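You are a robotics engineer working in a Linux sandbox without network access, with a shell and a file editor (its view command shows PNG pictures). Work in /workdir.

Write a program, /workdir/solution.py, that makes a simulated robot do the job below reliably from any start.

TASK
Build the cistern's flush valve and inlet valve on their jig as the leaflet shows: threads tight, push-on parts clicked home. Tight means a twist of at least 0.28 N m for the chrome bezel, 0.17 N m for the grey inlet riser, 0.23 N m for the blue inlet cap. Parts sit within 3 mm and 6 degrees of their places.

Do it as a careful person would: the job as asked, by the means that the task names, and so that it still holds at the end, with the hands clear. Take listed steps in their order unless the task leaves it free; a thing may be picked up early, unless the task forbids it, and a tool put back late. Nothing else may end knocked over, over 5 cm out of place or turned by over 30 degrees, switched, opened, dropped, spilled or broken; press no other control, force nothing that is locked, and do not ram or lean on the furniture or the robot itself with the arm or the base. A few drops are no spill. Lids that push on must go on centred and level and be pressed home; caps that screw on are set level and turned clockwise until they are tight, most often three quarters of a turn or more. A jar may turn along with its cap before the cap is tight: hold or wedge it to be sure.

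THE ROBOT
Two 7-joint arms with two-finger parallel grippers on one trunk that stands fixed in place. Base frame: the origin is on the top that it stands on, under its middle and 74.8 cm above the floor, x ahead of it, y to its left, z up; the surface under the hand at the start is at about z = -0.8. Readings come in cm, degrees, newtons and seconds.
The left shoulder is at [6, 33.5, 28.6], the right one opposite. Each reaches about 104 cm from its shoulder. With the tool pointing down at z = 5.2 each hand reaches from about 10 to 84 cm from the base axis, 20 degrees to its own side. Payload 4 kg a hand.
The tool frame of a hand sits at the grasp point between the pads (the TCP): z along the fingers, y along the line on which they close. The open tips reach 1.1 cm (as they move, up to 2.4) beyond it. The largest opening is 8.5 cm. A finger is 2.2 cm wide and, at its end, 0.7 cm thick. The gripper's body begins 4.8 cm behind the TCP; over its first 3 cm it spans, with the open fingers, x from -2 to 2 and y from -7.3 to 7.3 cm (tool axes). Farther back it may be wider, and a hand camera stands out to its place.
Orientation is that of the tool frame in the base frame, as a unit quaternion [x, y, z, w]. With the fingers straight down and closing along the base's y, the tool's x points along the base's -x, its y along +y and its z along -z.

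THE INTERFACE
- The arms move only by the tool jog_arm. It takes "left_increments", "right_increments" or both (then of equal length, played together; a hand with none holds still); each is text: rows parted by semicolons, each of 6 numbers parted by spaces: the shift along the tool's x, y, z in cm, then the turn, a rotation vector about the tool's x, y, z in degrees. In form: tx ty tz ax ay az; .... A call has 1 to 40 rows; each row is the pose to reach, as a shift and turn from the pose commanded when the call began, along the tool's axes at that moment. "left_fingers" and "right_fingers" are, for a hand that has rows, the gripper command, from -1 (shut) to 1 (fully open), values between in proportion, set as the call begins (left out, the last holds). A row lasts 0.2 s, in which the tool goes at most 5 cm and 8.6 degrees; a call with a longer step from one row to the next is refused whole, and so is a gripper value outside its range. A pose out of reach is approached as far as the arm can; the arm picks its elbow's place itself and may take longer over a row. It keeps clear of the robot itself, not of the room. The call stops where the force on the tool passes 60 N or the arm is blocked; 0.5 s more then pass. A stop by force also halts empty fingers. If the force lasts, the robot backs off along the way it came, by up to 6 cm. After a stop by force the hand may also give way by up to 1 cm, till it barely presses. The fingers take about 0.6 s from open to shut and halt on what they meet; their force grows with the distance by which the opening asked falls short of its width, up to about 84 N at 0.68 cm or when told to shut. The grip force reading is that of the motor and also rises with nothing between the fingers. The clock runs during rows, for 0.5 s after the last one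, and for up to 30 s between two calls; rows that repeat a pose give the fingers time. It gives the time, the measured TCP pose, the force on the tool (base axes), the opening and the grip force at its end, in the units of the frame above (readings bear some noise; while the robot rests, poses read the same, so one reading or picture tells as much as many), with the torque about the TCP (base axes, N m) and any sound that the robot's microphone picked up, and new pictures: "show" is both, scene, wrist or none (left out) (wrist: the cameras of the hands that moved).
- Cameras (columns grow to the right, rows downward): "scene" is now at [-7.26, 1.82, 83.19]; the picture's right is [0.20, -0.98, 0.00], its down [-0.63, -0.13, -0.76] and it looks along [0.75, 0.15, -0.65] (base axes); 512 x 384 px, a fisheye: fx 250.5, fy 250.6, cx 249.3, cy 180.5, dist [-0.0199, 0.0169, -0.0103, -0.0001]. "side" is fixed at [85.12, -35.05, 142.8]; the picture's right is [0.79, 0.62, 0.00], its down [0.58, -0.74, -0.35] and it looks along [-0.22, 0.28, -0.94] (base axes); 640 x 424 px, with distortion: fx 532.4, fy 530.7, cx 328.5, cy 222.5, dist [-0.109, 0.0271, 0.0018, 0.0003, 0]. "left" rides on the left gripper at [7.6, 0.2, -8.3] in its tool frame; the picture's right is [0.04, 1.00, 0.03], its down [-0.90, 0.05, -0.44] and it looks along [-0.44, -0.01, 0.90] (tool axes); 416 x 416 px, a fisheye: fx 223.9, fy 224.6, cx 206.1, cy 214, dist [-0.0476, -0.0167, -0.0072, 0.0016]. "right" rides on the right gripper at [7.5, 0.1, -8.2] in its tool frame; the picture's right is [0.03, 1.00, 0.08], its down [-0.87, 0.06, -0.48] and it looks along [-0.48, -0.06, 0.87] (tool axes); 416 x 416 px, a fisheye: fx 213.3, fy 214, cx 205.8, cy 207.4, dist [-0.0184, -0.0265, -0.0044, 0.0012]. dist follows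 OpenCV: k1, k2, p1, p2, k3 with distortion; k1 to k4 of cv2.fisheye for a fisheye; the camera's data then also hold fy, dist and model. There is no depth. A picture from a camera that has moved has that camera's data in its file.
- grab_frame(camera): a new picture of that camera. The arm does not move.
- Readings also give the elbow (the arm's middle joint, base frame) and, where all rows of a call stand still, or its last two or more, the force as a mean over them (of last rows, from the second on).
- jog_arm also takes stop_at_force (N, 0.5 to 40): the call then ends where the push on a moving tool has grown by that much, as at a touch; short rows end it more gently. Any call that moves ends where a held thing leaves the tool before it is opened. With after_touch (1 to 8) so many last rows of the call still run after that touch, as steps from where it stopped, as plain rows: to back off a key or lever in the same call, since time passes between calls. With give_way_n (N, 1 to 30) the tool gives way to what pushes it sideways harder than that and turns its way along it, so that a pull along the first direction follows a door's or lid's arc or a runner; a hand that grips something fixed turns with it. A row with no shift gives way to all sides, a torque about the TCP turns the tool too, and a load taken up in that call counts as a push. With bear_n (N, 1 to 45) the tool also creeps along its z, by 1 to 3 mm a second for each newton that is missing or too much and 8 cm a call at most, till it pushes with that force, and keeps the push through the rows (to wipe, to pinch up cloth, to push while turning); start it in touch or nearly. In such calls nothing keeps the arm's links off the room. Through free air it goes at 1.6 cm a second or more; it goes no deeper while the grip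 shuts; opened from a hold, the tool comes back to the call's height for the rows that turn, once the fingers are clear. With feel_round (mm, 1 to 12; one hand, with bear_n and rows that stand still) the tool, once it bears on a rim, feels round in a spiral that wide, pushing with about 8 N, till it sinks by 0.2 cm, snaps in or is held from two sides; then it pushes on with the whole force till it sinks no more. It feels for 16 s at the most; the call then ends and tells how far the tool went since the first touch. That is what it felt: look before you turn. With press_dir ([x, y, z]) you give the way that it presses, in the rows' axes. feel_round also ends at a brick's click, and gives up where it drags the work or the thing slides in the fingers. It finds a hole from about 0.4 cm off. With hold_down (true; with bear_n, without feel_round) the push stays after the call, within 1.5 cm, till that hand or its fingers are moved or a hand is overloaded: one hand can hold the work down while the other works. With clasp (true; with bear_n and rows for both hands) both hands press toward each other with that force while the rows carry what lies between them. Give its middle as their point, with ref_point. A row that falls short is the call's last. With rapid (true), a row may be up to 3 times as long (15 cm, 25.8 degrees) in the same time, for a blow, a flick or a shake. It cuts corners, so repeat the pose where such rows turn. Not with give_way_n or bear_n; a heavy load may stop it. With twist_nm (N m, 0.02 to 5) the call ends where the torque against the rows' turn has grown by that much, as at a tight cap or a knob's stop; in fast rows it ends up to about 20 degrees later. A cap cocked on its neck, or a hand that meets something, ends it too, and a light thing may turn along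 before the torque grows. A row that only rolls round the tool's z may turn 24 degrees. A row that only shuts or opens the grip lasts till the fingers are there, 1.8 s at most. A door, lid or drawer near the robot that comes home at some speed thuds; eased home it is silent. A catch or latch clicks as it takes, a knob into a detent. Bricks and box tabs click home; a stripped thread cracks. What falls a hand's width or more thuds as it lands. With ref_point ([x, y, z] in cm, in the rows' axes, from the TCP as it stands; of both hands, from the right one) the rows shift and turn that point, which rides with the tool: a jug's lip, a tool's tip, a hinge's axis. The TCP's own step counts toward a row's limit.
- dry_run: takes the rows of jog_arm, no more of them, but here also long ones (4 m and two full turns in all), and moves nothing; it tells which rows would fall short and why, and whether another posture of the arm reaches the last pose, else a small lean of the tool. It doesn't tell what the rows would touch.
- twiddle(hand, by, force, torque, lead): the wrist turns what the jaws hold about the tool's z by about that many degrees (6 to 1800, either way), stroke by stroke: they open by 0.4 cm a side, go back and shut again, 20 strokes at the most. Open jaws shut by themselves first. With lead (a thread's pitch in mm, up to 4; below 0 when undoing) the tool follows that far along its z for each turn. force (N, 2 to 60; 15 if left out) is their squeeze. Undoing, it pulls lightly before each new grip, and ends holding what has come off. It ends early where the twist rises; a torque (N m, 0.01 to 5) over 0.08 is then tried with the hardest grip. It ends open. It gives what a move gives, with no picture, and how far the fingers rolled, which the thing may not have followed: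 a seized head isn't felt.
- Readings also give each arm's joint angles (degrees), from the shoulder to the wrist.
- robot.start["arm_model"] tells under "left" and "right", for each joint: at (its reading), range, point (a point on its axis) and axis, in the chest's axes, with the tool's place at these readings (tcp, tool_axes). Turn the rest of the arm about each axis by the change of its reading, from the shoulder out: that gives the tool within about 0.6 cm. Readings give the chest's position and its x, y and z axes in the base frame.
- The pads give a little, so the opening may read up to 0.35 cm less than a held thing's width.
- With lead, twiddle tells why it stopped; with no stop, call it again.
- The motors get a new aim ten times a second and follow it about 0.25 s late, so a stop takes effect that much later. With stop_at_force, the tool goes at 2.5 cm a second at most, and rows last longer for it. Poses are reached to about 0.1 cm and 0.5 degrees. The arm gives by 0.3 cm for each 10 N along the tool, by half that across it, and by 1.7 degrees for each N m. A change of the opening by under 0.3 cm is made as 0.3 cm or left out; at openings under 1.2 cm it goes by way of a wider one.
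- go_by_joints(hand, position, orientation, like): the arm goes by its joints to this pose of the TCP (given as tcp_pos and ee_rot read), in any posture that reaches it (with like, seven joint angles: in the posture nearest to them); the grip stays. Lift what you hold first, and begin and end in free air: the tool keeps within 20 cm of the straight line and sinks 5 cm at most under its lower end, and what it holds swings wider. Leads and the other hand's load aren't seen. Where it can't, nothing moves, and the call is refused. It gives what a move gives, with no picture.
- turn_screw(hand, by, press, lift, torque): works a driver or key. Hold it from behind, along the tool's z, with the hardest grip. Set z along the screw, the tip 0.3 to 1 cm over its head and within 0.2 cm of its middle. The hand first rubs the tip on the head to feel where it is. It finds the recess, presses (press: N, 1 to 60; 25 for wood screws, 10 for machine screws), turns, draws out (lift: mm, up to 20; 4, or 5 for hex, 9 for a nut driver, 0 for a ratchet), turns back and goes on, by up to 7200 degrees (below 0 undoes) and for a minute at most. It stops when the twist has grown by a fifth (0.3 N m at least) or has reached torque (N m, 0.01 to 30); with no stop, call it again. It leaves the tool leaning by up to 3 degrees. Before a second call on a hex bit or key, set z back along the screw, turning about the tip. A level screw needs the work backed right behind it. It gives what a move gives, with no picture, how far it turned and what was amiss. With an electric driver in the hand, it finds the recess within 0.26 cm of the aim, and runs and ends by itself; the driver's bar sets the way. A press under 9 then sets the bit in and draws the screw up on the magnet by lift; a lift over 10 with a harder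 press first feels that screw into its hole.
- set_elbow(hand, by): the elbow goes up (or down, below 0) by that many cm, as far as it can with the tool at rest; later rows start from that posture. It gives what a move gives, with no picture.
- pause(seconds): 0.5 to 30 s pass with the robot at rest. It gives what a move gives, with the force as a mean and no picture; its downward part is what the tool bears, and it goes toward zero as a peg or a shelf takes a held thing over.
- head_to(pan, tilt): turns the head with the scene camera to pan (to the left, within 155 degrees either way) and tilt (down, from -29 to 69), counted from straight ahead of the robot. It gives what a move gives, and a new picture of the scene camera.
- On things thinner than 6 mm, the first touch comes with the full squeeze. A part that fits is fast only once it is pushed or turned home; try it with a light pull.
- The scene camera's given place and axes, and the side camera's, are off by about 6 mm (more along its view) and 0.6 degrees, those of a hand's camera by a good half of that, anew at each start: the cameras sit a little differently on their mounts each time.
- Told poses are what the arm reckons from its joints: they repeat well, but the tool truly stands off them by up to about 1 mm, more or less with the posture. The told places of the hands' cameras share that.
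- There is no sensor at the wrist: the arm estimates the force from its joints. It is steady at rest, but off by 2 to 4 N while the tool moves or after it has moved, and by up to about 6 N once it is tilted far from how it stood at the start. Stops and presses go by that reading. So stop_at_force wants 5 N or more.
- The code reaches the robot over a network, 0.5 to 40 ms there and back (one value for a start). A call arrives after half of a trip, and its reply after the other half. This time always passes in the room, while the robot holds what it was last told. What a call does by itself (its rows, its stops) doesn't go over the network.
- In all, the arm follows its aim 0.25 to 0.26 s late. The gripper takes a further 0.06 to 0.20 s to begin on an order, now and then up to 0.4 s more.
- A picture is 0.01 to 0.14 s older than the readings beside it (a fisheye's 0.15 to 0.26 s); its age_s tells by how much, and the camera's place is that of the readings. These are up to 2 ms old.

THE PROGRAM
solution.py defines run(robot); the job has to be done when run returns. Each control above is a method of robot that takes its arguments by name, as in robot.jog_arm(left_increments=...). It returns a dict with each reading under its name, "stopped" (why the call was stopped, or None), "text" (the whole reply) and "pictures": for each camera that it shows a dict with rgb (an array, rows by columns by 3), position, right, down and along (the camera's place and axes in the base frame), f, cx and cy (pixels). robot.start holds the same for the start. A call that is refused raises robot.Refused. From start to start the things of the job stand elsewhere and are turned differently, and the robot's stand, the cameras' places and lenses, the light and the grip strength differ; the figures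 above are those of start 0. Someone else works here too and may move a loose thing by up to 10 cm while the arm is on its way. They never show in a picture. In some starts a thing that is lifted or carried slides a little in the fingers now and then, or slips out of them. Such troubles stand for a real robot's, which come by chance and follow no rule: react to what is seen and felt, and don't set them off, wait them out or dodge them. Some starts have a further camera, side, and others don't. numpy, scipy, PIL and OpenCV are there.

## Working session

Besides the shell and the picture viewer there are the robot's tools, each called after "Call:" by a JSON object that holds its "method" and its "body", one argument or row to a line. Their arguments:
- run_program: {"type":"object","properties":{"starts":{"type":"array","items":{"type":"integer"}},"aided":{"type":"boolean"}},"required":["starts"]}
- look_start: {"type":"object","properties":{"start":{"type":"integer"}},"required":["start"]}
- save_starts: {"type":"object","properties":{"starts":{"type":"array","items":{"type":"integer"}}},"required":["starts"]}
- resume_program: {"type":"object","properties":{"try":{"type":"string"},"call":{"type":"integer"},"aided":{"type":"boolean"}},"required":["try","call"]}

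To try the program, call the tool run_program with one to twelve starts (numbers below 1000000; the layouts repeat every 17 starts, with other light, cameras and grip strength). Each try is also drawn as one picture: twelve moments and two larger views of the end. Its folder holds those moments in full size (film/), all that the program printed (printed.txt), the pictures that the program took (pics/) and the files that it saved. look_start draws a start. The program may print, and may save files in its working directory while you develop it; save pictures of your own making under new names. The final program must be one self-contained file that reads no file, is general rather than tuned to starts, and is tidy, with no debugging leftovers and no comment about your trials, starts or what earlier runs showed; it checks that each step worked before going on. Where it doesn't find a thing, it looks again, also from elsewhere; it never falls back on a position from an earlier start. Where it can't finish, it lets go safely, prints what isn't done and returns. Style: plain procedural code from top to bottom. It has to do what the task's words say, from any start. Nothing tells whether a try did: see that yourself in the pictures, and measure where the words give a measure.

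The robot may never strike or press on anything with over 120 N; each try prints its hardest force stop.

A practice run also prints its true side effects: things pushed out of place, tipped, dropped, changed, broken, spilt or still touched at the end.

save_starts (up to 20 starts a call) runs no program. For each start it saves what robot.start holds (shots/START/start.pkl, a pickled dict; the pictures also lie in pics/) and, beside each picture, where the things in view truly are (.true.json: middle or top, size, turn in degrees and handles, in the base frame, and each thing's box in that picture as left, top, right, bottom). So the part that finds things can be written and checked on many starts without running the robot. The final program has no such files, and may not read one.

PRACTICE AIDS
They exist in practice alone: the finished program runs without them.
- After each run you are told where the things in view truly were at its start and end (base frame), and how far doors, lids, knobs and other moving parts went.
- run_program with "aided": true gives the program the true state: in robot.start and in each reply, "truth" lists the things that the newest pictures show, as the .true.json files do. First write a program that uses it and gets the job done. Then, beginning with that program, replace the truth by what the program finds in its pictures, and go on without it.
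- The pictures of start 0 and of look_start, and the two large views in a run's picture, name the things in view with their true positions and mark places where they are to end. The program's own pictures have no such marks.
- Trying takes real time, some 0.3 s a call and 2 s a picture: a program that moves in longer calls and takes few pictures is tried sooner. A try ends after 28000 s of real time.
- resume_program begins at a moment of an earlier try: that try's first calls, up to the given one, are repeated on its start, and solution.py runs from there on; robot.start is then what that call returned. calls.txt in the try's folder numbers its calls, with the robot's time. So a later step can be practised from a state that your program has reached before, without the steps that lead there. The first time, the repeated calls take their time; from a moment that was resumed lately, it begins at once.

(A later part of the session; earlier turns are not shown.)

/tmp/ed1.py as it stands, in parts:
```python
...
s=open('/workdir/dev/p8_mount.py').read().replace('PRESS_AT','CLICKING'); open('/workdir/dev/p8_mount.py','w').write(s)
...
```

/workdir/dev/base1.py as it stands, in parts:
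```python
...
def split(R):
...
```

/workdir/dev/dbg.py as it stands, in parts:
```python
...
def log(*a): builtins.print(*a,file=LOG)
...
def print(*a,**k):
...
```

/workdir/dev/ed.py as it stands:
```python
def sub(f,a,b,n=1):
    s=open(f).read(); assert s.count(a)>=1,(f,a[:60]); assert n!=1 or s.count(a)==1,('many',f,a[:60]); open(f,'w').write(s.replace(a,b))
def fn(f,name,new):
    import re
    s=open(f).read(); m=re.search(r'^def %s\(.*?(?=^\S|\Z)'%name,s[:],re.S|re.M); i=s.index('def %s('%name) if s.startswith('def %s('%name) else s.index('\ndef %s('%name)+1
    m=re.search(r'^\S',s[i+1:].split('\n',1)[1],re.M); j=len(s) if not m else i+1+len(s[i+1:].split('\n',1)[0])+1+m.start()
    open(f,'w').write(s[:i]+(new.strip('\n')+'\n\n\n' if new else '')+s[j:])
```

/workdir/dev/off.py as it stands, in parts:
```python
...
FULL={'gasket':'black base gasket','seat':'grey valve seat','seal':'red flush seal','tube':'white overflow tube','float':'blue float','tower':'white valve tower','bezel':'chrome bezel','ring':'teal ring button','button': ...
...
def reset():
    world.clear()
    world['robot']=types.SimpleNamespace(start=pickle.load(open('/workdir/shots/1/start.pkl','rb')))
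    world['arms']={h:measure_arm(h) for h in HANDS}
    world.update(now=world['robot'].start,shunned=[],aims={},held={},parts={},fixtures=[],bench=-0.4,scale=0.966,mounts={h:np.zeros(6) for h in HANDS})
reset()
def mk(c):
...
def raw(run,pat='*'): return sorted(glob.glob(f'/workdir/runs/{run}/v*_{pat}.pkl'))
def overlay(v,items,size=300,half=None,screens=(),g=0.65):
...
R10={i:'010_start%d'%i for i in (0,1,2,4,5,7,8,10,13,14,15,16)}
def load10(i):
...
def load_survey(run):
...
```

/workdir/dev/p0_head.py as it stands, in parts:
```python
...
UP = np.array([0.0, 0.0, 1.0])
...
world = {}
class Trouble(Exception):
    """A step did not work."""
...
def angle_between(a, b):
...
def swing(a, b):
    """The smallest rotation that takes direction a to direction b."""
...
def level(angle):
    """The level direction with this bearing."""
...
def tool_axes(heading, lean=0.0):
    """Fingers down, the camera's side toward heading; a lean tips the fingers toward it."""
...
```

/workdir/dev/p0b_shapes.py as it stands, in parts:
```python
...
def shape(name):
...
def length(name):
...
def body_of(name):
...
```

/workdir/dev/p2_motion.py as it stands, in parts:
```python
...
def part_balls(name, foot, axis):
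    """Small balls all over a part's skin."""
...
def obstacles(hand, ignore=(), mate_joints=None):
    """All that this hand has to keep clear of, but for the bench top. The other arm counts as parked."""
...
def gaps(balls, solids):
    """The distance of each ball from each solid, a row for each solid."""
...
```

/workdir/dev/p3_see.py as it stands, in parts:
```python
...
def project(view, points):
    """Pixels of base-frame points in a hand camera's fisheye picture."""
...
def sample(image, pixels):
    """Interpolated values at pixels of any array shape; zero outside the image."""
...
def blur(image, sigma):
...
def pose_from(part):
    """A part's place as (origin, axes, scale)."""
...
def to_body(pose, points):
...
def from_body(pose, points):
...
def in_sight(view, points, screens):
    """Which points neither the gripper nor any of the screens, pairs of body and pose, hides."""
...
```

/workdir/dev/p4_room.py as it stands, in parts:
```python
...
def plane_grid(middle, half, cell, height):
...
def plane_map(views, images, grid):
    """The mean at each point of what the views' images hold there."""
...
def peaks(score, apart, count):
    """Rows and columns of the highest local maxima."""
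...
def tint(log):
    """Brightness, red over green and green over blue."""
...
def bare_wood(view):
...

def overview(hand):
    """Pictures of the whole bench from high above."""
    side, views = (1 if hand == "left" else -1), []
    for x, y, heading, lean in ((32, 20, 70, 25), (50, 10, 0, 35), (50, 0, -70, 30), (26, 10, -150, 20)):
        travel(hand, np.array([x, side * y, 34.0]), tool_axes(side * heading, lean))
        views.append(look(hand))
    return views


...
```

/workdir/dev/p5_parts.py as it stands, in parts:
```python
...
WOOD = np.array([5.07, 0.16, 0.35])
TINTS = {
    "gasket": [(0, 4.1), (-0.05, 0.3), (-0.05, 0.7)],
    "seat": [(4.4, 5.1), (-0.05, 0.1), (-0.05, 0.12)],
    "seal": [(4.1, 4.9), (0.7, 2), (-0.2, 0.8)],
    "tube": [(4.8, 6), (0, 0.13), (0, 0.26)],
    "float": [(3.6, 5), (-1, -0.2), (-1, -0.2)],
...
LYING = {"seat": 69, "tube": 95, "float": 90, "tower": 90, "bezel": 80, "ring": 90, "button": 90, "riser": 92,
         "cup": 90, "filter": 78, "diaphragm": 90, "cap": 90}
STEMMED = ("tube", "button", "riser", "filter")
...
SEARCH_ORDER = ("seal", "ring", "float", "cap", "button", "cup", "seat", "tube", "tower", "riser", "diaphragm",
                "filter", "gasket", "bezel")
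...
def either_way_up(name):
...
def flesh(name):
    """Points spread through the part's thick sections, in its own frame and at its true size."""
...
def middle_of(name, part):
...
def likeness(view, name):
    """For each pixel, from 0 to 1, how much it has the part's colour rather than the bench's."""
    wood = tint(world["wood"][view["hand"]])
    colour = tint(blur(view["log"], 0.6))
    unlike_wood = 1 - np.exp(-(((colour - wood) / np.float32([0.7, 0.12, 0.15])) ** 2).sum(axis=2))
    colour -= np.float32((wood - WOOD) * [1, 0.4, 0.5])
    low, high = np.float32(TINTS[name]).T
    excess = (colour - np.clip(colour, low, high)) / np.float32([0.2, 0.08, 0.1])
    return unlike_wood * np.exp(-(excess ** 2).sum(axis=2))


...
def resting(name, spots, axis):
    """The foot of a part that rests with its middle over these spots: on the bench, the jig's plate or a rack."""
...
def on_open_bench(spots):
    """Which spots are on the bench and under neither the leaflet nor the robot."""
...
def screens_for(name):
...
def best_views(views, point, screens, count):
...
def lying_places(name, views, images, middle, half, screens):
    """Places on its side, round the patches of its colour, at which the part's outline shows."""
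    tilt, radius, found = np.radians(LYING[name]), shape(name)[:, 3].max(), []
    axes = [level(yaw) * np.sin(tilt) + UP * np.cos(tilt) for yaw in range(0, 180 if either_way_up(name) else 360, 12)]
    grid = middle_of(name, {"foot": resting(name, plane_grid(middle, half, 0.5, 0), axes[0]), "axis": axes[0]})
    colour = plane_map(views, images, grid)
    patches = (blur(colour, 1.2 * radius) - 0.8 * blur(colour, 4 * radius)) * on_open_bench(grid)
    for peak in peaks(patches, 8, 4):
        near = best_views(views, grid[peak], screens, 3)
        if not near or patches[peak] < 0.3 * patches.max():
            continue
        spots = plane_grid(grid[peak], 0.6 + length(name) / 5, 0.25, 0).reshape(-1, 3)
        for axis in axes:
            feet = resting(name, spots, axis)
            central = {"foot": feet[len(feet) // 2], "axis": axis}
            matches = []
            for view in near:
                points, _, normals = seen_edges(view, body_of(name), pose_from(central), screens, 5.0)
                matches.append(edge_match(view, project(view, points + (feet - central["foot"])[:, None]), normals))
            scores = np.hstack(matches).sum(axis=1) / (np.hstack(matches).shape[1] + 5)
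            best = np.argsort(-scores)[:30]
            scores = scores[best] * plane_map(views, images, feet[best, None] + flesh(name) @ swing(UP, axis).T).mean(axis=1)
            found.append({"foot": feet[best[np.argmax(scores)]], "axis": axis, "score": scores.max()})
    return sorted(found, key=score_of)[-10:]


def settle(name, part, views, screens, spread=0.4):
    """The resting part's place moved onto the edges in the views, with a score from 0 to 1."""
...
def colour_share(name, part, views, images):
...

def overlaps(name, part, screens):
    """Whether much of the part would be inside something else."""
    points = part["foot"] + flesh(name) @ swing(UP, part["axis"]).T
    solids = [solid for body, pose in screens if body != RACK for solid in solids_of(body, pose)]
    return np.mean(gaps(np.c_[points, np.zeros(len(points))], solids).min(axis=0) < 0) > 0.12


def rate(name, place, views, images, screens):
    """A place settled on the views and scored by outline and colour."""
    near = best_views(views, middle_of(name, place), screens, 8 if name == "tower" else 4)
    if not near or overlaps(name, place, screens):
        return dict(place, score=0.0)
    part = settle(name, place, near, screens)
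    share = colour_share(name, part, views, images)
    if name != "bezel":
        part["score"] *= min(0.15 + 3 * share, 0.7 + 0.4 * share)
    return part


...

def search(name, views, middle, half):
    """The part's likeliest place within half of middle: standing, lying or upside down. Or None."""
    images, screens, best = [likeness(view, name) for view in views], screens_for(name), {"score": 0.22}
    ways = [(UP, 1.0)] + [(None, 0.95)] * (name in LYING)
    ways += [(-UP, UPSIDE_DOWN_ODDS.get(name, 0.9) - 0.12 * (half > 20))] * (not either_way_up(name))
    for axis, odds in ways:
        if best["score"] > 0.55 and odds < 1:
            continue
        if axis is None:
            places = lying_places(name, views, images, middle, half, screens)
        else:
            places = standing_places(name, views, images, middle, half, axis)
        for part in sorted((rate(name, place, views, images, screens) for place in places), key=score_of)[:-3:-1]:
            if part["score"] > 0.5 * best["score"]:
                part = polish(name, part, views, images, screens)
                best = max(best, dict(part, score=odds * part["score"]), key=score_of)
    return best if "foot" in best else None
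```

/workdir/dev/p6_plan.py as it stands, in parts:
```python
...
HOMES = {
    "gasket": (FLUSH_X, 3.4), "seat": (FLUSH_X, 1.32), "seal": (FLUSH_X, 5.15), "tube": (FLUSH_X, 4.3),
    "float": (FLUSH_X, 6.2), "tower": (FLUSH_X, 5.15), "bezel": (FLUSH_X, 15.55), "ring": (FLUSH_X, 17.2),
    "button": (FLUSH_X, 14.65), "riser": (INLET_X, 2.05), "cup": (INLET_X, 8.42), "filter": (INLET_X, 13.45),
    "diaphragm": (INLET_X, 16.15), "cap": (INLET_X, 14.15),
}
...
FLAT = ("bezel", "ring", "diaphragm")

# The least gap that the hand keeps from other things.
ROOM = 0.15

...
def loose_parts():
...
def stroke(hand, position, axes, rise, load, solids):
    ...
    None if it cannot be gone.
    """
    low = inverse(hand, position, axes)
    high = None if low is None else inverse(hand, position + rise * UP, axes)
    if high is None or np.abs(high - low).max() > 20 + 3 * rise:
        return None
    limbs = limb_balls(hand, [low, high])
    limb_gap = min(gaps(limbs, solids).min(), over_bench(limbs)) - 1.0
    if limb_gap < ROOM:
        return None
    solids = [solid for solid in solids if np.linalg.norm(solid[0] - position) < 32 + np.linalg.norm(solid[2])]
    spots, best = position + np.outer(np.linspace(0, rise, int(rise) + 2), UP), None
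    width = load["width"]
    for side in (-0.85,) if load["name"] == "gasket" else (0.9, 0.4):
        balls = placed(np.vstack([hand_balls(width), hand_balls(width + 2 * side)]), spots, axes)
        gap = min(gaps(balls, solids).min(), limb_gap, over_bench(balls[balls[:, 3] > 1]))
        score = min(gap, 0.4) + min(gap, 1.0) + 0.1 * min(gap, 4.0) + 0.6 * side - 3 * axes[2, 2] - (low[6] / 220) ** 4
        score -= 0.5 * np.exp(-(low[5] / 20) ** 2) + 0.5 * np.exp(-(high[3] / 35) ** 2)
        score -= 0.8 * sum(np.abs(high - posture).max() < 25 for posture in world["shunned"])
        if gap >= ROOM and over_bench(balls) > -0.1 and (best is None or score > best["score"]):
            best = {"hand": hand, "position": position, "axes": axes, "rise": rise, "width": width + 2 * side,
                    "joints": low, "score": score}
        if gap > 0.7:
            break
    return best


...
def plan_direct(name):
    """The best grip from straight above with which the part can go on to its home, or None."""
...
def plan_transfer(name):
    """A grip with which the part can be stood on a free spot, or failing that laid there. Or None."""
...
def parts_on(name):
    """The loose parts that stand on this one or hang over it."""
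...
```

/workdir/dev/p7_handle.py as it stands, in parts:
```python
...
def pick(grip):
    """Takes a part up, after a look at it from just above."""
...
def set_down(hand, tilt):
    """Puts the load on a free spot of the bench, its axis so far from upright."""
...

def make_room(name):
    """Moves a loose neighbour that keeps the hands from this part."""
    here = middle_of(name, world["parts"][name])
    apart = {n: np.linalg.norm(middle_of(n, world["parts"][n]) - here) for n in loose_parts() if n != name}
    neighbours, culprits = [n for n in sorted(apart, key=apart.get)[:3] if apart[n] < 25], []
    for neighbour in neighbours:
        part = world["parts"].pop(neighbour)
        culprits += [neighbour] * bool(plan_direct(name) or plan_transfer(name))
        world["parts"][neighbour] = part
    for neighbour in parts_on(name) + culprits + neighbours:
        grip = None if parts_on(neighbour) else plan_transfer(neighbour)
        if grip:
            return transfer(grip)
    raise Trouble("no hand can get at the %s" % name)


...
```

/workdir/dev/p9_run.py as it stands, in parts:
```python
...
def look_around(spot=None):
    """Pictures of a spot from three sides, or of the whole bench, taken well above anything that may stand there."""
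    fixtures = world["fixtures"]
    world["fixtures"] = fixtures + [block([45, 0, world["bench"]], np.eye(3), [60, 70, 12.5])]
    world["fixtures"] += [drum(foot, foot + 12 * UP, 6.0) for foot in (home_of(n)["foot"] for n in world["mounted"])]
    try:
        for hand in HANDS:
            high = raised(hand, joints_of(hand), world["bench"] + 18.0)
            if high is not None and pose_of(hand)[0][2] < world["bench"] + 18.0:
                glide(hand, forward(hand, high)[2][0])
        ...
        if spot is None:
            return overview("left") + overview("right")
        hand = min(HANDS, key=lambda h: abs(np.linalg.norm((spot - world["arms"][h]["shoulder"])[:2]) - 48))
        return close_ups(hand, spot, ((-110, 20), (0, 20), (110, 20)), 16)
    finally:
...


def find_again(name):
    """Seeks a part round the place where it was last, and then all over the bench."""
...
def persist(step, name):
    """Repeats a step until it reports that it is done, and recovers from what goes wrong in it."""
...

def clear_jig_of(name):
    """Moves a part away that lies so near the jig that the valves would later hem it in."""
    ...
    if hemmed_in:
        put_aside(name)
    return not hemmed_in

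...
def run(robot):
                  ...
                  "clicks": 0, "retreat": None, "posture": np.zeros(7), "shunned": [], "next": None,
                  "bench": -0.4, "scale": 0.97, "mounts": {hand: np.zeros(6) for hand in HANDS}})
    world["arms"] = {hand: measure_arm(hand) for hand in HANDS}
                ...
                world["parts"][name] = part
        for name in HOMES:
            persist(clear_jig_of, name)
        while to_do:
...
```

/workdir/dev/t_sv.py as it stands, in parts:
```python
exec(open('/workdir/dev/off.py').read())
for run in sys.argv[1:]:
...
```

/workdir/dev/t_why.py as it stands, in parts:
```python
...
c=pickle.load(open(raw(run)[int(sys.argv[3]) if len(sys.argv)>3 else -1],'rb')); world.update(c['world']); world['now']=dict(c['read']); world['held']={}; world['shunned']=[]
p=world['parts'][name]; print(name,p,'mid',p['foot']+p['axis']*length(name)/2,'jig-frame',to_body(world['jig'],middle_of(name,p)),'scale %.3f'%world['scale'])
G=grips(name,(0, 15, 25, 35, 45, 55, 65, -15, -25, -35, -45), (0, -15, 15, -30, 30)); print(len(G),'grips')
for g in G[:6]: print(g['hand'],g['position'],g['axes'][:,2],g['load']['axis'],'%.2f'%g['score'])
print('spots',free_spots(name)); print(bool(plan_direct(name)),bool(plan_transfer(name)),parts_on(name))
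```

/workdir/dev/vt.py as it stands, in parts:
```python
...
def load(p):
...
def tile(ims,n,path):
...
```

View /tmp/t.png

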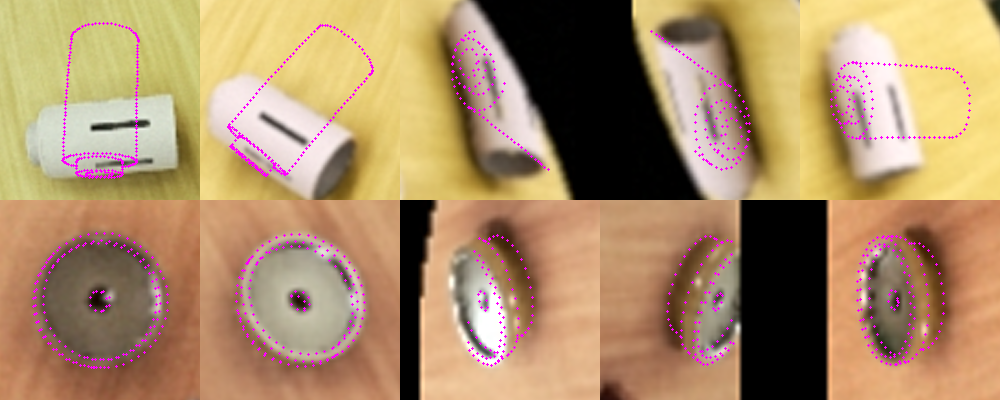

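```bash
cd /workdir/dev; export OMP_NUM_THREADS=1 OPENBLAS_NUM_THREADS=1; sed -n 1,25p p4_room.py; cat > /tmp/a.py <<'EOF'
exec(open('/workdir/dev/off.py').read())
run,name='032_start185','tower'
V,T,F=load_survey(run); world['parts']={n:F[n] for n in SEARCH_ORDER[:SEARCH_ORDER.index(name)]}
images,screens=[likeness(v,name) for v in V],screens_for(name)
axis=level(0); radius=2.9
grid = middle_of(name, {"foot": resting(name, plane_grid(world['jig'][0], 55, 0.5, 0), axis), "axis": axis})
colour = plane_map(V, images, grid)
patches = (blur(colour, 1.2 * radius) - 0.8 * blur(colour, 4 * radius)) * on_open_bench(grid)
for p in peaks(patches,8,7): print(grid[p],patches[p])
c=np.array(T[FULL[name]]['centre'])
for v in V:
    if in_sight(v,c[None],screens)[0]:
        wood=tint(world['wood'][v['hand']]); col=tint(sample(blur(v['log'],1),project(v,c[None])))[0]; print(v['hand'],col,col-(wood-WOOD)*[1,.4,.5],wood)
EOF
python3 /tmp/a.py
```

```text
# ---------------------------------------------------------------- the bench and what is fixed on it

def plane_grid(middle, half, cell, height):
    steps = np.arange(-half, half + cell / 2, cell, dtype=np.float32)
    x, y = np.meshgrid(middle[0] + steps, middle[1] + steps)
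    return np.dstack([x, y, np.full_like(x, height)])


def plane_map(views, images, grid):
    """The mean at each point of what the views' images hold there."""
    total, count = 0.0, 0.01
    for view, image in zip(views, images):
        pixels = project(view, grid)
        seen = sample(view["free"], pixels)
        total, count = total + seen * sample(image, pixels), count + seen
    return total / count


def peaks(score, apart, count):
    """Rows and columns of the highest local maxima."""
    rows, columns = np.nonzero((score == ndimage.maximum_filter(score, 2 * apart + 1)) & (score > 0))
    best = np.argsort(-score[rows, columns])[:count]
    return list(zip(rows[best], columns[best]))


[ 51.03 -12.74   2.32] 0.42471647
[ -0.47 -37.74   2.32] 0.42071337
[62.03 -1.74  2.32] 0.38746893
[ 63.53 -28.74   2.32] 0.33158478
[ 63.53 -34.24   2.32] 0.33050787
[ 23.03 -30.74   2.32] 0.3150743
[83.53  3.76  2.32] 0.3113981
left [ 5.09 -0.01  0.1 ] [ 5.13  0.03 -0.  ] [5.03 0.06 0.56]
left [ 5.38 -0.02  0.07] [ 5.41  0.02 -0.03] [5.03 0.06 0.56]
left [ 5.33 -0.02  0.07] [ 5.36  0.02 -0.03] [5.03 0.06 0.56]
right [5.38 0.07 0.01] [ 5.37  0.07 -0.12] [5.08 0.14 0.61]
right [5.41 0.06 0.  ] [ 5.4   0.07 -0.13] [5.08 0.14 0.61]
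right [5.51 0.06 0.01] [ 5.5   0.07 -0.12] [5.08 0.14 0.61]
right [5.02 0.08 0.04] [ 5.01  0.09 -0.09] [5.08 0.14 0.61]
right [5.04 0.08 0.04] [ 5.03  0.09 -0.09] [5.08 0.14 0.61]
right [5.45 0.05 0.  ] [ 5.44  0.06 -0.13] [5.08 0.14 0.61]
left [ 5.4  -0.02  0.07] [ 5.44  0.02 -0.04] [5.03 0.06 0.56]
```

```bash
cd /workdir/dev; export OMP_NUM_THREADS=1 OPENBLAS_NUM_THREADS=1; python3 - <<'EOF'
from ed import *
sub('p5_parts.py','''    colour -= np.float32((wood - WOOD) * [1, 0.4, 0.5])
    low, high = np.float32(TINTS[name]).T
    excess = (colour - np.clip(colour, low, high)) / np.float32([0.2, 0.08, 0.1])''','''    # What tinges the bench may be the light, which tinges the part too, or the wood itself.
    casts = np.float32((wood - WOOD) * [[1, 0.5, 0.6], [1, 0.1, 0.1]])
    low, high = np.float32(TINTS[name]).T
    excess = (colour - np.clip(colour, low + casts.min(axis=0), high + casts.max(axis=0))) / np.float32([0.2, 0.08, 0.1])''')
sub('p5_parts.py','for peak in peaks(patches, 8, 4):','for peak in peaks(patches, 8, 8):')
sub('p5_parts.py','''def overlaps(name, part, screens):
    """Whether much of the part would be inside something else."""''','''def overlap(name, part, screens):
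    """The share of the part that would be inside something else."""''')
sub('p5_parts.py','solids).min(axis=0) < 0) > 0.12','solids).min(axis=0) < 0)')
sub('p5_parts.py','''    if not near or overlaps(name, place, screens):
        return dict(place, score=0.0)
    part = settle(name, place, near, screens)
    share = colour_share(name, part, views, images)
    if name != "bezel":
        part["score"] *= min(0.15 + 3 * share, 0.7 + 0.4 * share)
    return part''','''    if not near or overlap(name, place, screens) > 0.12:
        return dict(place, score=0.0)
    part = settle(name, place, near, screens)
    share = colour_share(name, part, views, images) + 0.15 * (name == "bezel")
    part["score"] *= min(0.15 + 3 * share, 0.7 + 0.4 * share) * max(0.0, 1 - 3 * overlap(name, part, screens))
    return part''')
EOF
grep -n "overlaps" p*.py; cat > t_search.py <<'EOF'
exec(open('/workdir/dev/off.py').read())
runs=sys.argv[2:] or list(R10)+[os.path.basename(d) for d in sorted(glob.glob('/workdir/runs/03[02]_*'))]
for i in runs[int(sys.argv[1])::2]:
    V,T=load10(i) if isinstance(i,int) else load_survey(i)[:2]; o=[]; t=time.time()
    for n in SEARCH_ORDER:
        f=search(n,V,world['jig'][0],55); c=np.array(T[FULL[n]]['centre']); tl=T[FULL[n]].get('tilt') or 0
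        ok=f and np.linalg.norm(f['foot']+f['axis']*length(n)/2-c)<.4 and abs(angle_between(f['axis'],UP)-tl)<15
        if f: world['parts'][n]=f
        if not ok or f['score']<.46: o.append('%s%s %d'%('' if ok else '***',n[:4],f['score']*100 if f else 0)+('' if ok or not f else str(f['foot']+f['axis']*length(n)/2-c)))
    print(i,' '.join(o),'%.0fs'%(time.time()-t),flush=True)
    pickle.dump({k: v for k, v in world.items() if k not in ('robot', 'now')},open('/workdir/dev/wp%s.pkl'%i,'wb'))
EOF
(python3 t_search.py 0 > /tmp/s0.txt 2>&1 &) ; (python3 t_search.py 1 > /tmp/s1.txt 2>&1 &); ls ../runs/032_start170 | grep "done-ring\|setdown-diaph"; python3 t_why.py 032_start170 button $(ls ../runs/032_start170 | grep "setdown-diaph" | cut -c2-4 | sed 's/^0*//')
```

```text
v063_done-ring.pkl
v078_setdown-diaphragm.pkl
button {'foot': array([66.6 , 12.06, -0.02]), 'axis': array([-1.  ,  0.04,  0.  ]), 'score': np.float64(0.5642280478500026)} mid [64.18 12.16 -0.02] jig-frame [6.26 5.69 0.98] scale 0.970
0 grips
spots [array([ 34.  , -21.  ,   0.03]), array([ 54.  , -11.  ,   0.03]), array([31.  , 25.  ,  0.03]), array([14.  , -8.  ,  0.03]), array([43.  , -6.  ,  0.03])]
False False []
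```

```bash
cd /workdir/dev; export OMP_NUM_THREADS=1 OPENBLAS_NUM_THREADS=1; python3 - <<'EOF'
from ed import *
sub('p6_plan.py','''# The least gap that the hand keeps from other things.
ROOM = 0.15''','''# The least gap that the hand keeps from other things: as a rule, and where there is no other way.
ROOM, NO_ROOM = 0.15, -0.05''')
sub('p6_plan.py','if limb_gap < ROOM:','if limb_gap < world["room"]:')
sub('p6_plan.py','if gap >= ROOM and','if gap >= world["room"] and')
fn('p7_handle.py','make_room','''def hindrances(name):
    """The loose neighbours without which a hand would get at the part."""
    present, here = world["parts"], middle_of(name, world["parts"][name])
    neighbours = sorted(set(loose_parts()) - {name}, key=lambda n: np.linalg.norm(middle_of(n, present[n]) - here))[:4]
    for count in range(1, len(neighbours) + 1):
        world["parts"] = {n: part for n, part in present.items() if n not in neighbours[:count]}
        free = plan_direct(name) or plan_transfer(name)
        world["parts"] = present
        if free:
            return neighbours[:count][::-1]
    return []
''')
fn('p7_handle.py','put_aside','''def first_transfer(names):
    return next(filter(None, (plan_transfer(name) for name in names if not parts_on(name))), None)


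def put_aside(name):
    """One step toward having the part stand free: moves it to a free spot, or else what is in the way."""
    grip = None
    for room in (ROOM, NO_ROOM):
        world["room"] = room
        grip = grip or first_transfer([name] + parts_on(name)) or first_transfer(hindrances(name))
    world["room"] = ROOM
    if grip is None:
        world["handled"] = (parts_on(name) + [name])[0]
        raise Trouble("no hand can get at the %s" % world["handled"])
    pick(grip)
    set_down(grip["hand"], grip["tilt"])
''')
fn('p7_handle.py','transfer','')
sub('p9_run.py','"bench": -0.4, "scale": 0.97, "mounts"','"room": ROOM, "bench": -0.4, "scale": 0.97, "mounts"')
sub('p9_run.py','''def clear_jig_of(name):''','''def confirm(name):
    """Takes a closer look at a part that the survey has not shown clearly."""
    if world["parts"][name]["score"] < 0.4:
        find_again(name)
    return True


def clear_jig_of(name):''')
sub('p9_run.py','''        for name in HOMES:
            persist(clear_jig_of, name)''','''        for step, name in itertools.product((confirm, clear_jig_of), HOMES):
            persist(step, name)''')
sub('p9_run.py','''            return overview("left") + overview("right")''','''            return overview("left", turn) + overview("right", turn)''')
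sub('p9_run.py','((-110, 20), (0, 20), (110, 20)), 16)','[(turn + side, 20) for side in (-110, 0, 110)], 16)')
sub('p9_run.py','''taken well above anything that may stand there."""
    fixtures = world["fixtures"]''','''taken well above anything that may stand there.

    With each trouble they are taken from other sides.
    """
    fixtures, turn = world["fixtures"], 27 * len(world["shunned"]) % 70 - 27''')
sub('p4_room.py','def overview(hand):','def overview(hand, turn=0):')
sub('p4_room.py','tool_axes(side * heading, lean))','tool_axes(side * (heading + turn), lean))')
sub('off.py','shunned=[],','shunned=[],room=ROOM,')
sub('t_why.py',"p=world['parts'][name];","world['room']=NO_ROOM; p=world['parts'][name];")
EOF
python3 t_why.py 032_start170 button 63; sleep 420; cat /tmp/s0.txt /tmp/s1.txt
```

```text
button {'foot': array([66.6 , 12.06, -0.02]), 'axis': array([-1.  ,  0.04,  0.  ]), 'score': np.float64(0.5642280478500026)} mid [64.18 12.16 -0.02] jig-frame [6.26 5.69 0.98] scale 0.970
2 grips
right [62.68 12.22  2.35] [ 0.42 -0.02 -0.91] [-0.91 -0.   -0.42] 1.78
left [62.68 12.22  2.35] [ 0.42 -0.02 -0.91] [-0.91 -0.   -0.42] 1.49
spots [array([ 26.  , -11.  ,   0.03]), array([31.  , 25.  ,  0.03]), array([47.  , 16.  ,  0.03])]
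False True []
0 filt 45 51s
2 towe 45 48s
5 filt 40 63s
8  38s
13 filt 31 47s
15  35s
030_start0  46s
030_start14 ***beze 78[27.   18.44  1.42] 59s
030_start5 filt 39 49s
1  54s
4  44s
7 filt 43 60s
10 filt 41 40s
14 filt 45 54s
16  44s
030_start1  43s
030_start4  44s
030_start7 filt 42 57s
```

```bash
cd /workdir/dev; export OMP_NUM_THREADS=1 OPENBLAS_NUM_THREADS=1; cat > /tmp/a.py <<'EOF'
exec(open('/workdir/dev/off.py').read())
ims=[]
for run,name in (('030_start14','bezel'),):
    V,T,F=load_survey(run); P=pickle.load(open(f'wp{run}.pkl','rb'))['parts']; world['parts']={n:P[n] for n in SEARCH_ORDER[:SEARCH_ORDER.index(name)]}
    images,screens=[likeness(v,name) for v in V],screens_for(name); r=P[name]
    print(r,colour_share(name,r,V,images),'found then',F[name],T[FULL[name]]['centre'],[ (v['tag'],t['centre']) for v in V for t in v['truth'] if t['name']==FULL[name]][::3])
    near=best_views(V,middle_of(name,r),screens,5)
    ims+=[overlay(v,[(body_of(name),pose_from(r))],size=200,g=1.0,half=50) for v in near]
tile(ims,5,'/tmp/t.png')
EOF
python3 /tmp/a.py; sleep 240; tail -n 6 /tmp/s0.txt /tmp/s1.txt
```

```text
{'foot': array([44.1 , 19.65,  1.54]), 'axis': array([ 0.74, -0.66,  0.17]), 'score': np.float64(0.7874700865739005)} 0.9764839 found then {'foot': array([18.  ,  0.49, -0.86]), 'axis': array([0., 0., 1.]), 'score': np.float64(0.4631434668919099)} [17.9, 0.5, 0.3] [('overview-', [17.9, 0.5, 0.3]), ('overview-', [17.9, 0.5, 0.3]), ('overview-', [17.9, 0.5, 0.3]), ('closeups-', [17.9, 0.5, 0.3]), ('closeups-', [17.9, 0.5, 0.3]), ('closeups-', [17.9, 0.5, 0.3])]
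==> /tmp/s0.txt <==
032_start170  38s
032_start173 filt 41 53s
032_start178 tube 40 45s
032_start180 ***towe 60[ 0.64 -0.84 -0.06] filt 32 41s
032_start182  43s
032_start185  36s

==> /tmp/s1.txt <==
032_start172  41s
032_start176 filt 37 58s
032_start179  34s
032_start181  36s
032_start183 ***towe 65[ 1.09 -0.41 -0.08] filt 28 44s
032_start186  42sTraceback (most recent call last):
  File "/tmp/a.py", line 9, in <module>
    tile(ims,5,'/tmp/t.png')
    ~~~~^^^^^^^^^^^^^^^^^^^^
  File "/workdir/dev/vt.py", line 26, in tile
    h=max(i.shape[0] for i in ims); w=max(i.shape[1] for i in ims)
ValueError: max() iterable argument is empty
```

View /tmp/t.png

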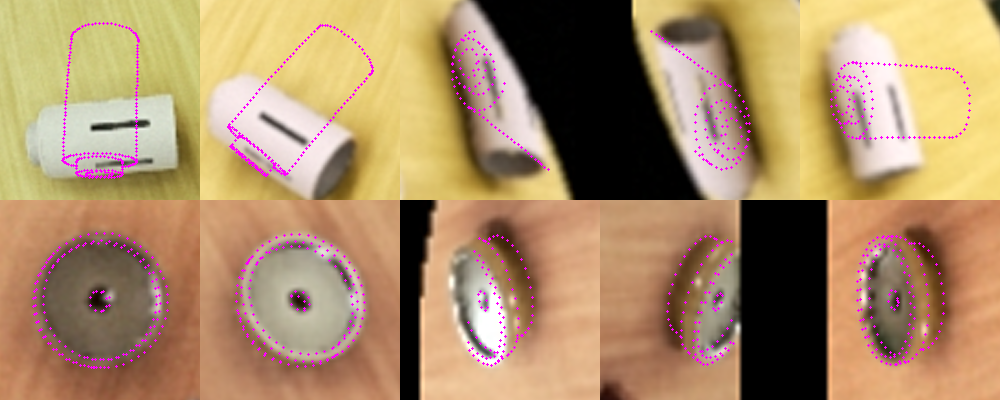

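```bash
cd /workdir/dev; export OMP_NUM_THREADS=1 OPENBLAS_NUM_THREADS=1; cat > /tmp/a.py <<'EOF'
exec(open('/workdir/dev/off.py').read())
ims=[]
for run,name in (('030_start14','bezel'),('032_start180','tower'),('032_start183','tower')):
    V,T,F=load_survey(run); P=pickle.load(open(f'wp{run}.pkl','rb'))['parts']; world['parts']={n:P[n] for n in SEARCH_ORDER[:SEARCH_ORDER.index(name)]}
    images,screens=[likeness(v,name) for v in V],screens_for(name); r=P[name]
    if name=='tower':
        ax=r['axis']*[-1,-1,1]; f={'foot':np.array(T[FULL[name]]['centre'])-ax*length(name)/2,'axis':ax}; f['foot'][2]=r['foot'][2]; q=rate(name,f,V,images,screens); print(r['score'],'flipped',q['score'],overlap(name,q,screens))
    else: print(on_open_bench(middle_of(name,r)),overlap(name,r,screens))
    near=best_views(V,middle_of(name,r),screens if name=='tower' else (),6)
    ims+=[overlay(v,[(body_of(name),pose_from(r))],size=170,g=1.0) for v in near]
tile(ims,6,'/tmp/t.png')
EOF
python3 /tmp/a.py
```

```text
False 0.0
0.602756600381413 flipped 0.6321258233176326 0.0
0.6581449456503893 flipped 0.6434940826648702 0.0
```

View /tmp/t.png

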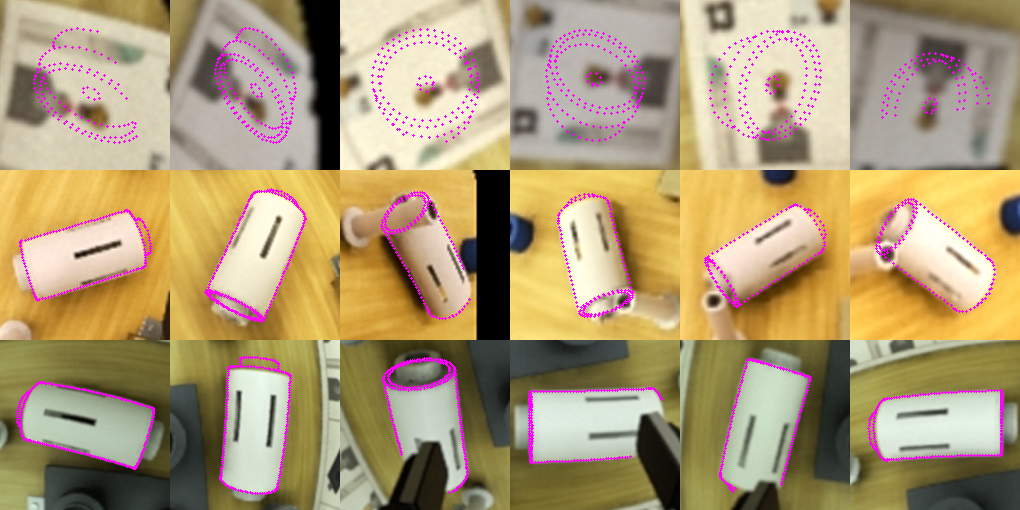

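```bash
cd /workdir/dev; export OMP_NUM_THREADS=1 OPENBLAS_NUM_THREADS=1; python3 - <<'EOF'
from ed import *
sub('p5_parts.py','''max(0.0, 1 - 3 * overlap(name, part, screens))
''','''max(0.0, 1 - 3 * overlap(name, part, screens))
    part["score"] *= bool(on_open_bench(middle_of(name, part)) and best_views(near, middle_of(name, part), screens, 1))
''')
sub('p5_parts.py','''    return best if "foot" in best else None''','''    if "foot" not in best:
        return None
    if name == "tower" and abs(best["axis"][2]) < 0.5:
        # The tower's neck has few edges; its colour tells better at which end it is.
        reverse = dict(best, foot=best["foot"] + shape(name)[-1, 0] * best["axis"], axis=-best["axis"])
        best = max(best, reverse, key=lambda part: colour_share(name, part, views, images))
    return best''')
EOF
cat > /tmp/a.py <<'EOF'
exec(open('/workdir/dev/off.py').read())
name='tower'
for run in [os.path.basename(d) for d in sorted(glob.glob('/workdir/runs/03[02]_*'))]:
    V,T,F=load_survey(run); P=pickle.load(open(f'wp{run}.pkl','rb'))['parts']
    images=[likeness(v,name) for v in V]; a=P[name]; rev=lambda a:dict(a, foot=a["foot"] + shape(name)[-1, 0] * a["axis"], axis=-a["axis"])
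    a,b=sorted((a,rev(a)),key=lambda p:np.linalg.norm(p['foot']+p['axis']*length(name)/2-T[FULL[name]]['centre']))
    o='%s share %.2f %.2f'%(run,colour_share(name,a,V,images),colour_share(name,b,V,images))
    for f in raw(run,'pick-tower')[:1]:
        c=pickle.load(open(f,'rb')); world.update(c['world']); v=mk(c); im=[likeness(v,name)]; sc=screens_for(name)
        o+=' pick %.2f %.2f'%tuple(rate(name,p,[v],im,sc)['score'] for p in (a,b))
    print(o)
EOF
python3 /tmp/a.py
```

```text
030_start0 share 0.98 0.71 pick 0.71 0.59
030_start1 share 0.93 0.66 pick 0.80 0.62
030_start14 share 0.98 0.81 pick 0.71 0.62
030_start4 share 0.84 0.94 pick 0.63 0.63
030_start5 share 0.90 0.70 pick 0.74 0.58
030_start7 share 0.80 0.60 pick 0.65 0.59
032_start170 share 0.98 0.68 pick 0.66 0.54
032_start172 share 0.81 0.81
032_start173 share 0.87 0.65 pick 0.74 0.63
032_start176 share 0.79 0.52 pick 0.77 0.63
032_start178 share 0.75 0.78 pick 0.65 0.61
032_start179 share 0.75 0.71 pick 0.67 0.59
032_start180 share 0.86 0.93 pick 0.78 0.67
032_start181 share 0.82 0.72 pick 0.68 0.59
032_start182 share 0.94 0.59 pick 0.80 0.61
032_start183 share 0.95 0.90 pick 0.67 0.54
032_start185 share 0.94 0.67
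032_start186 share 0.89 0.66 pick 0.75 0.68
```

```bash
cd /workdir/dev; export OMP_NUM_THREADS=1 OPENBLAS_NUM_THREADS=1; grep -n "def bare_wood" -A4 p4_room.py; cat > /tmp/a.py <<'EOF'
exec(open('/workdir/dev/off.py').read())
name='tower'
def woodness(p,V,W):
    pts=p['foot']+(flesh(name)[2::3]*[.7,.7,0]+(length(name)-.3)*UP)@swing(UP,p['axis']).T
    return plane_map(V,W,pts).mean()
for run in [os.path.basename(d) for d in sorted(glob.glob('/workdir/runs/03[02]_*'))]:
    V,T,F=load_survey(run); P=pickle.load(open(f'wp{run}.pkl','rb'))['parts']
    a=P[name]; rev=lambda a:dict(a, foot=a["foot"] + shape(name)[-1, 0] * a["axis"], axis=-a["axis"])
    a,b=sorted((a,rev(a)),key=lambda p:np.linalg.norm(p['foot']+p['axis']*length(name)/2-T[FULL[name]]['centre']))
    W=[bare_wood(v).astype(np.float32) for v in V]
    print('%s %.2f %.2f;'%(run[9:],woodness(a,V,W),woodness(b,V,W)),end=' ')
EOF
python3 /tmp/a.py
```

```text
38:def bare_wood(view):
39-    off = tint(blur(view["log"], 0.8) - world["wood"][view["hand"]])
40-    return view["free"] * (np.hypot(off[..., 1], off[..., 2]) < 0.16) * (np.abs(off[..., 0]) < 0.4)
41-
42-
0 0.00 0.39; 1 0.00 0.35; 14 0.00 0.55; 4 0.00 0.21; 5 0.02 0.68; 7 0.05 0.33; 170 0.00 0.44; 172 0.07 0.35; 173 0.01 0.41; 176 0.09 0.59; 178 0.17 0.39; 179 0.28 0.59; 180 0.00 0.03; 181 0.07 0.46; 182 0.00 0.15; 183 0.00 0.34; 185 0.00 0.33; 186 0.00 0.19; 
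```

```bash
cd /workdir/dev; export OMP_NUM_THREADS=1 OPENBLAS_NUM_THREADS=1; python3 - <<'EOF'
from ed import *
sub('p5_parts.py','''    if name == "tower" and abs(best["axis"][2]) < 0.5:
        # The tower's neck has few edges; its colour tells better at which end it is.
        reverse = dict(best, foot=best["foot"] + shape(name)[-1, 0] * best["axis"], axis=-best["axis"])
        best = max(best, reverse, key=lambda part: colour_share(name, part, views, images))
    return best''','''    return right_way_round(best, views) if name == "tower" and abs(best["axis"][2]) < 0.5 else best''')
sub('p5_parts.py','''def search(name''','''def right_way_round(tower, views):
    """The lying tower with its neck, which has few edges, at that end where the views show less of the bench."""
    shoulder, top, inner, _ = shape("tower")[-1]
    neck = np.array([inner * level(way) + (top - 0.3) * UP for way in range(0, 360, 30)])
    wood = [bare_wood(view) for view in views]
    reverse = dict(tower, foot=tower["foot"] + shoulder * tower["axis"], axis=-tower["axis"])
    return min(tower, reverse, key=lambda p: plane_map(views, wood, p["foot"] + neck @ swing(UP, p["axis"]).T).sum())


def search(name''')
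EOF
cat > t_mc.py <<'EOF'
exec(open('/workdir/dev/off.py').read())
rng=np.random.default_rng(int(sys.argv[1])); t0=time.time(); n=bad=0
runs=['032_start%d'%i for i in (173,176,178,179,180,181,182,183,186)]
while time.time()-t0<float(sys.argv[2]):
    run=rng.choice(runs); name=rng.choice(list(HOMES)); c=pickle.load(open(raw(run,'putin-'+name)[0],'rb')); world.update(c['world']); world['now']=dict(c['read']); world['held']={}; world['room']=ROOM; world['shunned']=[]
    tilt=np.radians(LYING[name]) if name in LYING and rng.random()<(.3 if name in FLAT else .8) else rng.choice([0,0 if either_way_up(name) or name in STEMMED else np.pi])
    axis=level(rng.uniform(0,360))*np.sin(tilt)+UP*np.cos(tilt)
    spot=from_body(world['jig'],[HOMES[name][0]+rng.normal()*12,rng.normal()*12,0]); part={'foot':resting(name,spot,axis),'axis':axis}
    if not on_open_bench(spot) or gaps(part_balls(name,part['foot'],axis),obstacles('left',[name])).min()<-.3: continue
    world['parts'][name]=part; n+=1; ok=plan_direct(name)
    for room in (ROOM,NO_ROOM):
        world['room']=room; ok=ok or first_transfer([name]) or first_transfer(hindrances(name))
    if not ok: bad+=1; print(name,to_body(world['jig'],middle_of(name,part)).round(1),(axis@world['jig'][1]).round(1),flush=True)
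print(bad,'of',n)
EOF
(python3 t_mc.py 1 300 > /tmp/s0.txt 2>&1 &); python3 t_mc.py 2 300; sleep 20; cat /tmp/s0.txt; grep -n "def map_room" -A22 p4_room.py
```

```text
float [-0.8  4.2  2.8] [-1.   0.3  0. ]
filter [ 6.5 -2.8  2.5] [0. 0. 1.]
2 of 85
filter [-6.6 -3.6  1.8] [-1.   0.1  0.2]
gasket [-13.9   8.    0.3] [0. 0. 1.]
diaphragm [21.3 21.2  0.4] [0. 0. 1.]
3 of 104
101:def map_room(views, jig):
102-    """Notes all that stays where it is. The jig stands square in the middle of the bench."""
103-    sheet, racks = find_leaflet(views, jig), [find_rack(views, jig, side) for side in (-1, 1)]
104-    world.update(jig=jig, racks=racks, scale=jig[2])
105-    world["screens"] = [(JIG, jig), (SHEET, sheet)] + [(RACK, rack) for rack in racks]
106-    solids = [solid for body, pose in world["screens"] for solid in solids_of(body, pose)]
107-    solids += [block(pose[0], pose[1], np.array([half, 1.1, 0.5]) * pose[2])
108-               for pose, half in zip([jig] + racks, (11.4, 8.7, 8.7))]
109-    stand = (sheet[0], about("z", bearing(sheet[1][:, 0])), sheet[2])
110-    solids += [block(from_body(stand, [0, 20 - half, 0]), stand[1], np.array([21, half, high]) * sheet[2])
111-               for half, high in ((8, 6), (5, 16), (2.5, 26))]
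112-    solids += [block(jig[0] + jig[1] @ middle, jig[1], half) for middle, half in
113-               (([0, 52, 0], [99, 10, 200]), ([75, 0, 0], [10, 99, 200]), ([-80, 0, 0], [10, 99, 30]))]
114-    world["fixtures"] = solids
115-
116-
117-def grain_on_bench(view, grid, cell):
118-    """The wood's grain laid on the bench plane, and where it is usable."""
119-    grey, wood = view["log"].mean(axis=2), view["wood"]
120-    rays = grid - view["eye"].astype(np.float32)
121-    distance = np.linalg.norm(rays, axis=2)
122-    spread = 0.4 * cell * view["focal"][0] / np.median(distance)
123-    if spread > 0.6:
```

```bash
cd /workdir/dev; cat ctx.sh; for s in 170 185; do grep -B5 "PRINT At the float" ../runs/032_start$s/log.txt | cut -c1-150; done; grep -B5 "PRINT At the gasket" ../runs/032_start172/log.txt | cut -c1-150; cat > sm.py <<'EOF'
# sm.py runs: per run, insertion retries and screw summary
import sys,re,subprocess
for run in sys.argv[1:]:
    o=[]; n=0; fmax=0
    for l in open(f'/workdir/runs/{run}/log.txt'):
        if l.strip().startswith('back_off<insert'): n+=1
        if l.startswith(' at_home'):
            if n: o.append('%s+%d'%(l.split()[1][:4],n))
            if 'NO' in l: o.append(l.split()[1][:4]+'NO')
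            n=0
    s=subprocess.run(['python3','st.py',run],capture_output=True,text=True).stdout; k=0; tw=''; pops=0
    for l in s.split('\n'):
        m=re.match(r' t\d+ \w g(\d+).*tw(\S+)',l)
        if m: k+=1; tw='g%s:%s'%m.groups(); pops+=l.count('pop')
        if l.startswith(('DONE bez','DONE ris','DONE cap')): o.append('| %s %dx %s%s'%(l.split()[1][:3],k,tw,' pops%d'%pops if pops else '')); k=pops=0
    print(run[9:],*o)
EOF
python3 sm.py $(cd ../runs; ls -d 032_*)
```

```text
# ctx.sh run pattern before after [k]
n=$(grep -n "$2" /workdir/runs/$1/log.txt | sed -n "${5:-1}p" | cut -d: -f1)
sed -n "$((n-$3)),$((n+$4))p" /workdir/runs/$1/log.txt | sed 's/<fasten<fas[a-z]*//; s/<fasten//g; s/<build_in[<a-z]*//; s/<<genexpr>//; s/  */ /g; s/\[ /[/g; s/ \]/]/g' | cut -c1-140
   glide<lower<pick t347 l [20.71 -8.03  3.5 ]  F [ 0.7  0.5 -1.6] Tz0.01 w 5.92 0.0 e[-5  0 -3]  
   set_fingers<pick<build_in< t348 l [20.71 -8.03  3.5 ]  F [ 0.9  0.3 -1.7] Tz0.03 w 3.12 0.1 e[-5  0 -3]  
   wait<look<pick<build_in<pe t349 l [20.71 -8.03  3.51]  F [ 0.8  0.3 -1.7] Tz0.04 w 3.12 0.1 e[-5  0 -2]  
 load float [0.   0.01 4.45] moved [0.   0.01 0.  ] [-0.  0. -0.] score 0.07
  TRUTH float [22.4, -2.4, 0.9] tilt 0 yaw 83.0 [-0.8, 2.7] h0.13 err [-1.68 -5.65 -0.1 ]
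PRINT At the float: the fingers do not hold the float.
   glide<lower<pick t626 l [ 32.68 -16.07   3.97]  F [0.1 1.5 0.5] Tz0.18 w 5.91 0.0 e[-2  0 -3]  
   set_fingers<pick<build_in< t627 l [ 32.68 -16.07   3.97]  F [0.4 2.  0.1] Tz0.29 w 3.13 0.0 e[-2  0 -3]  
   wait<look<pick<build_in<pe t628 l [ 32.68 -16.08   3.97]  F [0.4 2.  0.1] Tz0.29 w 3.13 0.0 e[-2 -1 -3]  
 load float [ 0.   -0.    4.48] moved [ 0.01 -0.    0.  ] [-0. -0. -0.] score 0.10
  TRUTH float [38.8, -17.0, 1.3] tilt 0 yaw -7.0 [-0.5, 3.1] h0.06 err [-6.1   0.91 -0.03]
PRINT At the float: the fingers do not hold the float.
   glide<lower<pick t232 r [45.77 13.89  4.26]  F [-0.3 -0.1  1.3] Tz0.11 w 7.6 0.1 e[ 1 -1 -7]  
   set_fingers<pick<transfer< t234 r [45.76 13.89  4.34]  F [-0.3  0.1  0.5] Tz0.12 w 4.72 0.0 e[ 0 -1  1]  
   wait<look<pick<transfer<ma t235 r [45.76 13.89  4.34]  F [-0.3  0.   0.3] Tz0.11 w 4.72 0.0 e[ 0 -1  1]  
 load seat [0.   0.01 4.99] moved [0.01 0.01 0.  ] [ 0. -0.  0.] score 0.07
  TRUTH seat [42.0, 23.0, 1.6] tilt 0 yaw 7.0 [-0.6, 3.8] h0.07 err [ 3.79 -9.11 -0.07]
PRINT At the gasket: the fingers do not hold the seat.
170 floaNO | bez 8x g39:1.38 pops1
172
173 diap+5 | bez 10x g28:1.22 pops2 | ris 7x g58:1.01 | cap 10x g73:0.84
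176 butt+4 diap+2 cap+4 | bez 9x g33:0.84 pops1 | ris 7x g76:0.71 | cap 9x g95:0.76
178 toweNO diap+1 | bez 10x g46:0.90 pops2 | ris 8x g71:0.55 | cap 9x g58:0.53
179 butt+4 diap+11 | bez 9x g30:0.78 | ris 25x g37:0.40 | cap 14x g37:0.53
180 butt+4 filt+4 diap+5 | bez 9x g46:1.32 pops1 | ris 8x g57:1.00 | cap 9x g63:0.56
181 butt+4 diap+3 | bez 8x g53:2.06 pops1 | ris 9x g54:0.84 | cap 8x g44:0.74
182 ringNO butt+4 filt+4 diap+4 | bez 9x g57:1.37 pops2 | ris 7x g75:0.95 | cap 8x g95:0.70
183 toweNO butt+4 filtNO filtNO filt+4 diap+6 capNO | bez 9x g26:0.95 pops1 | ris 7x g56:0.71 | cap 9x g56:0.72
185 floaNO
186 | bez 8x g18:0.68 pops1 | ris 8x g38:0.58 | cap 7x g30:0.61
```

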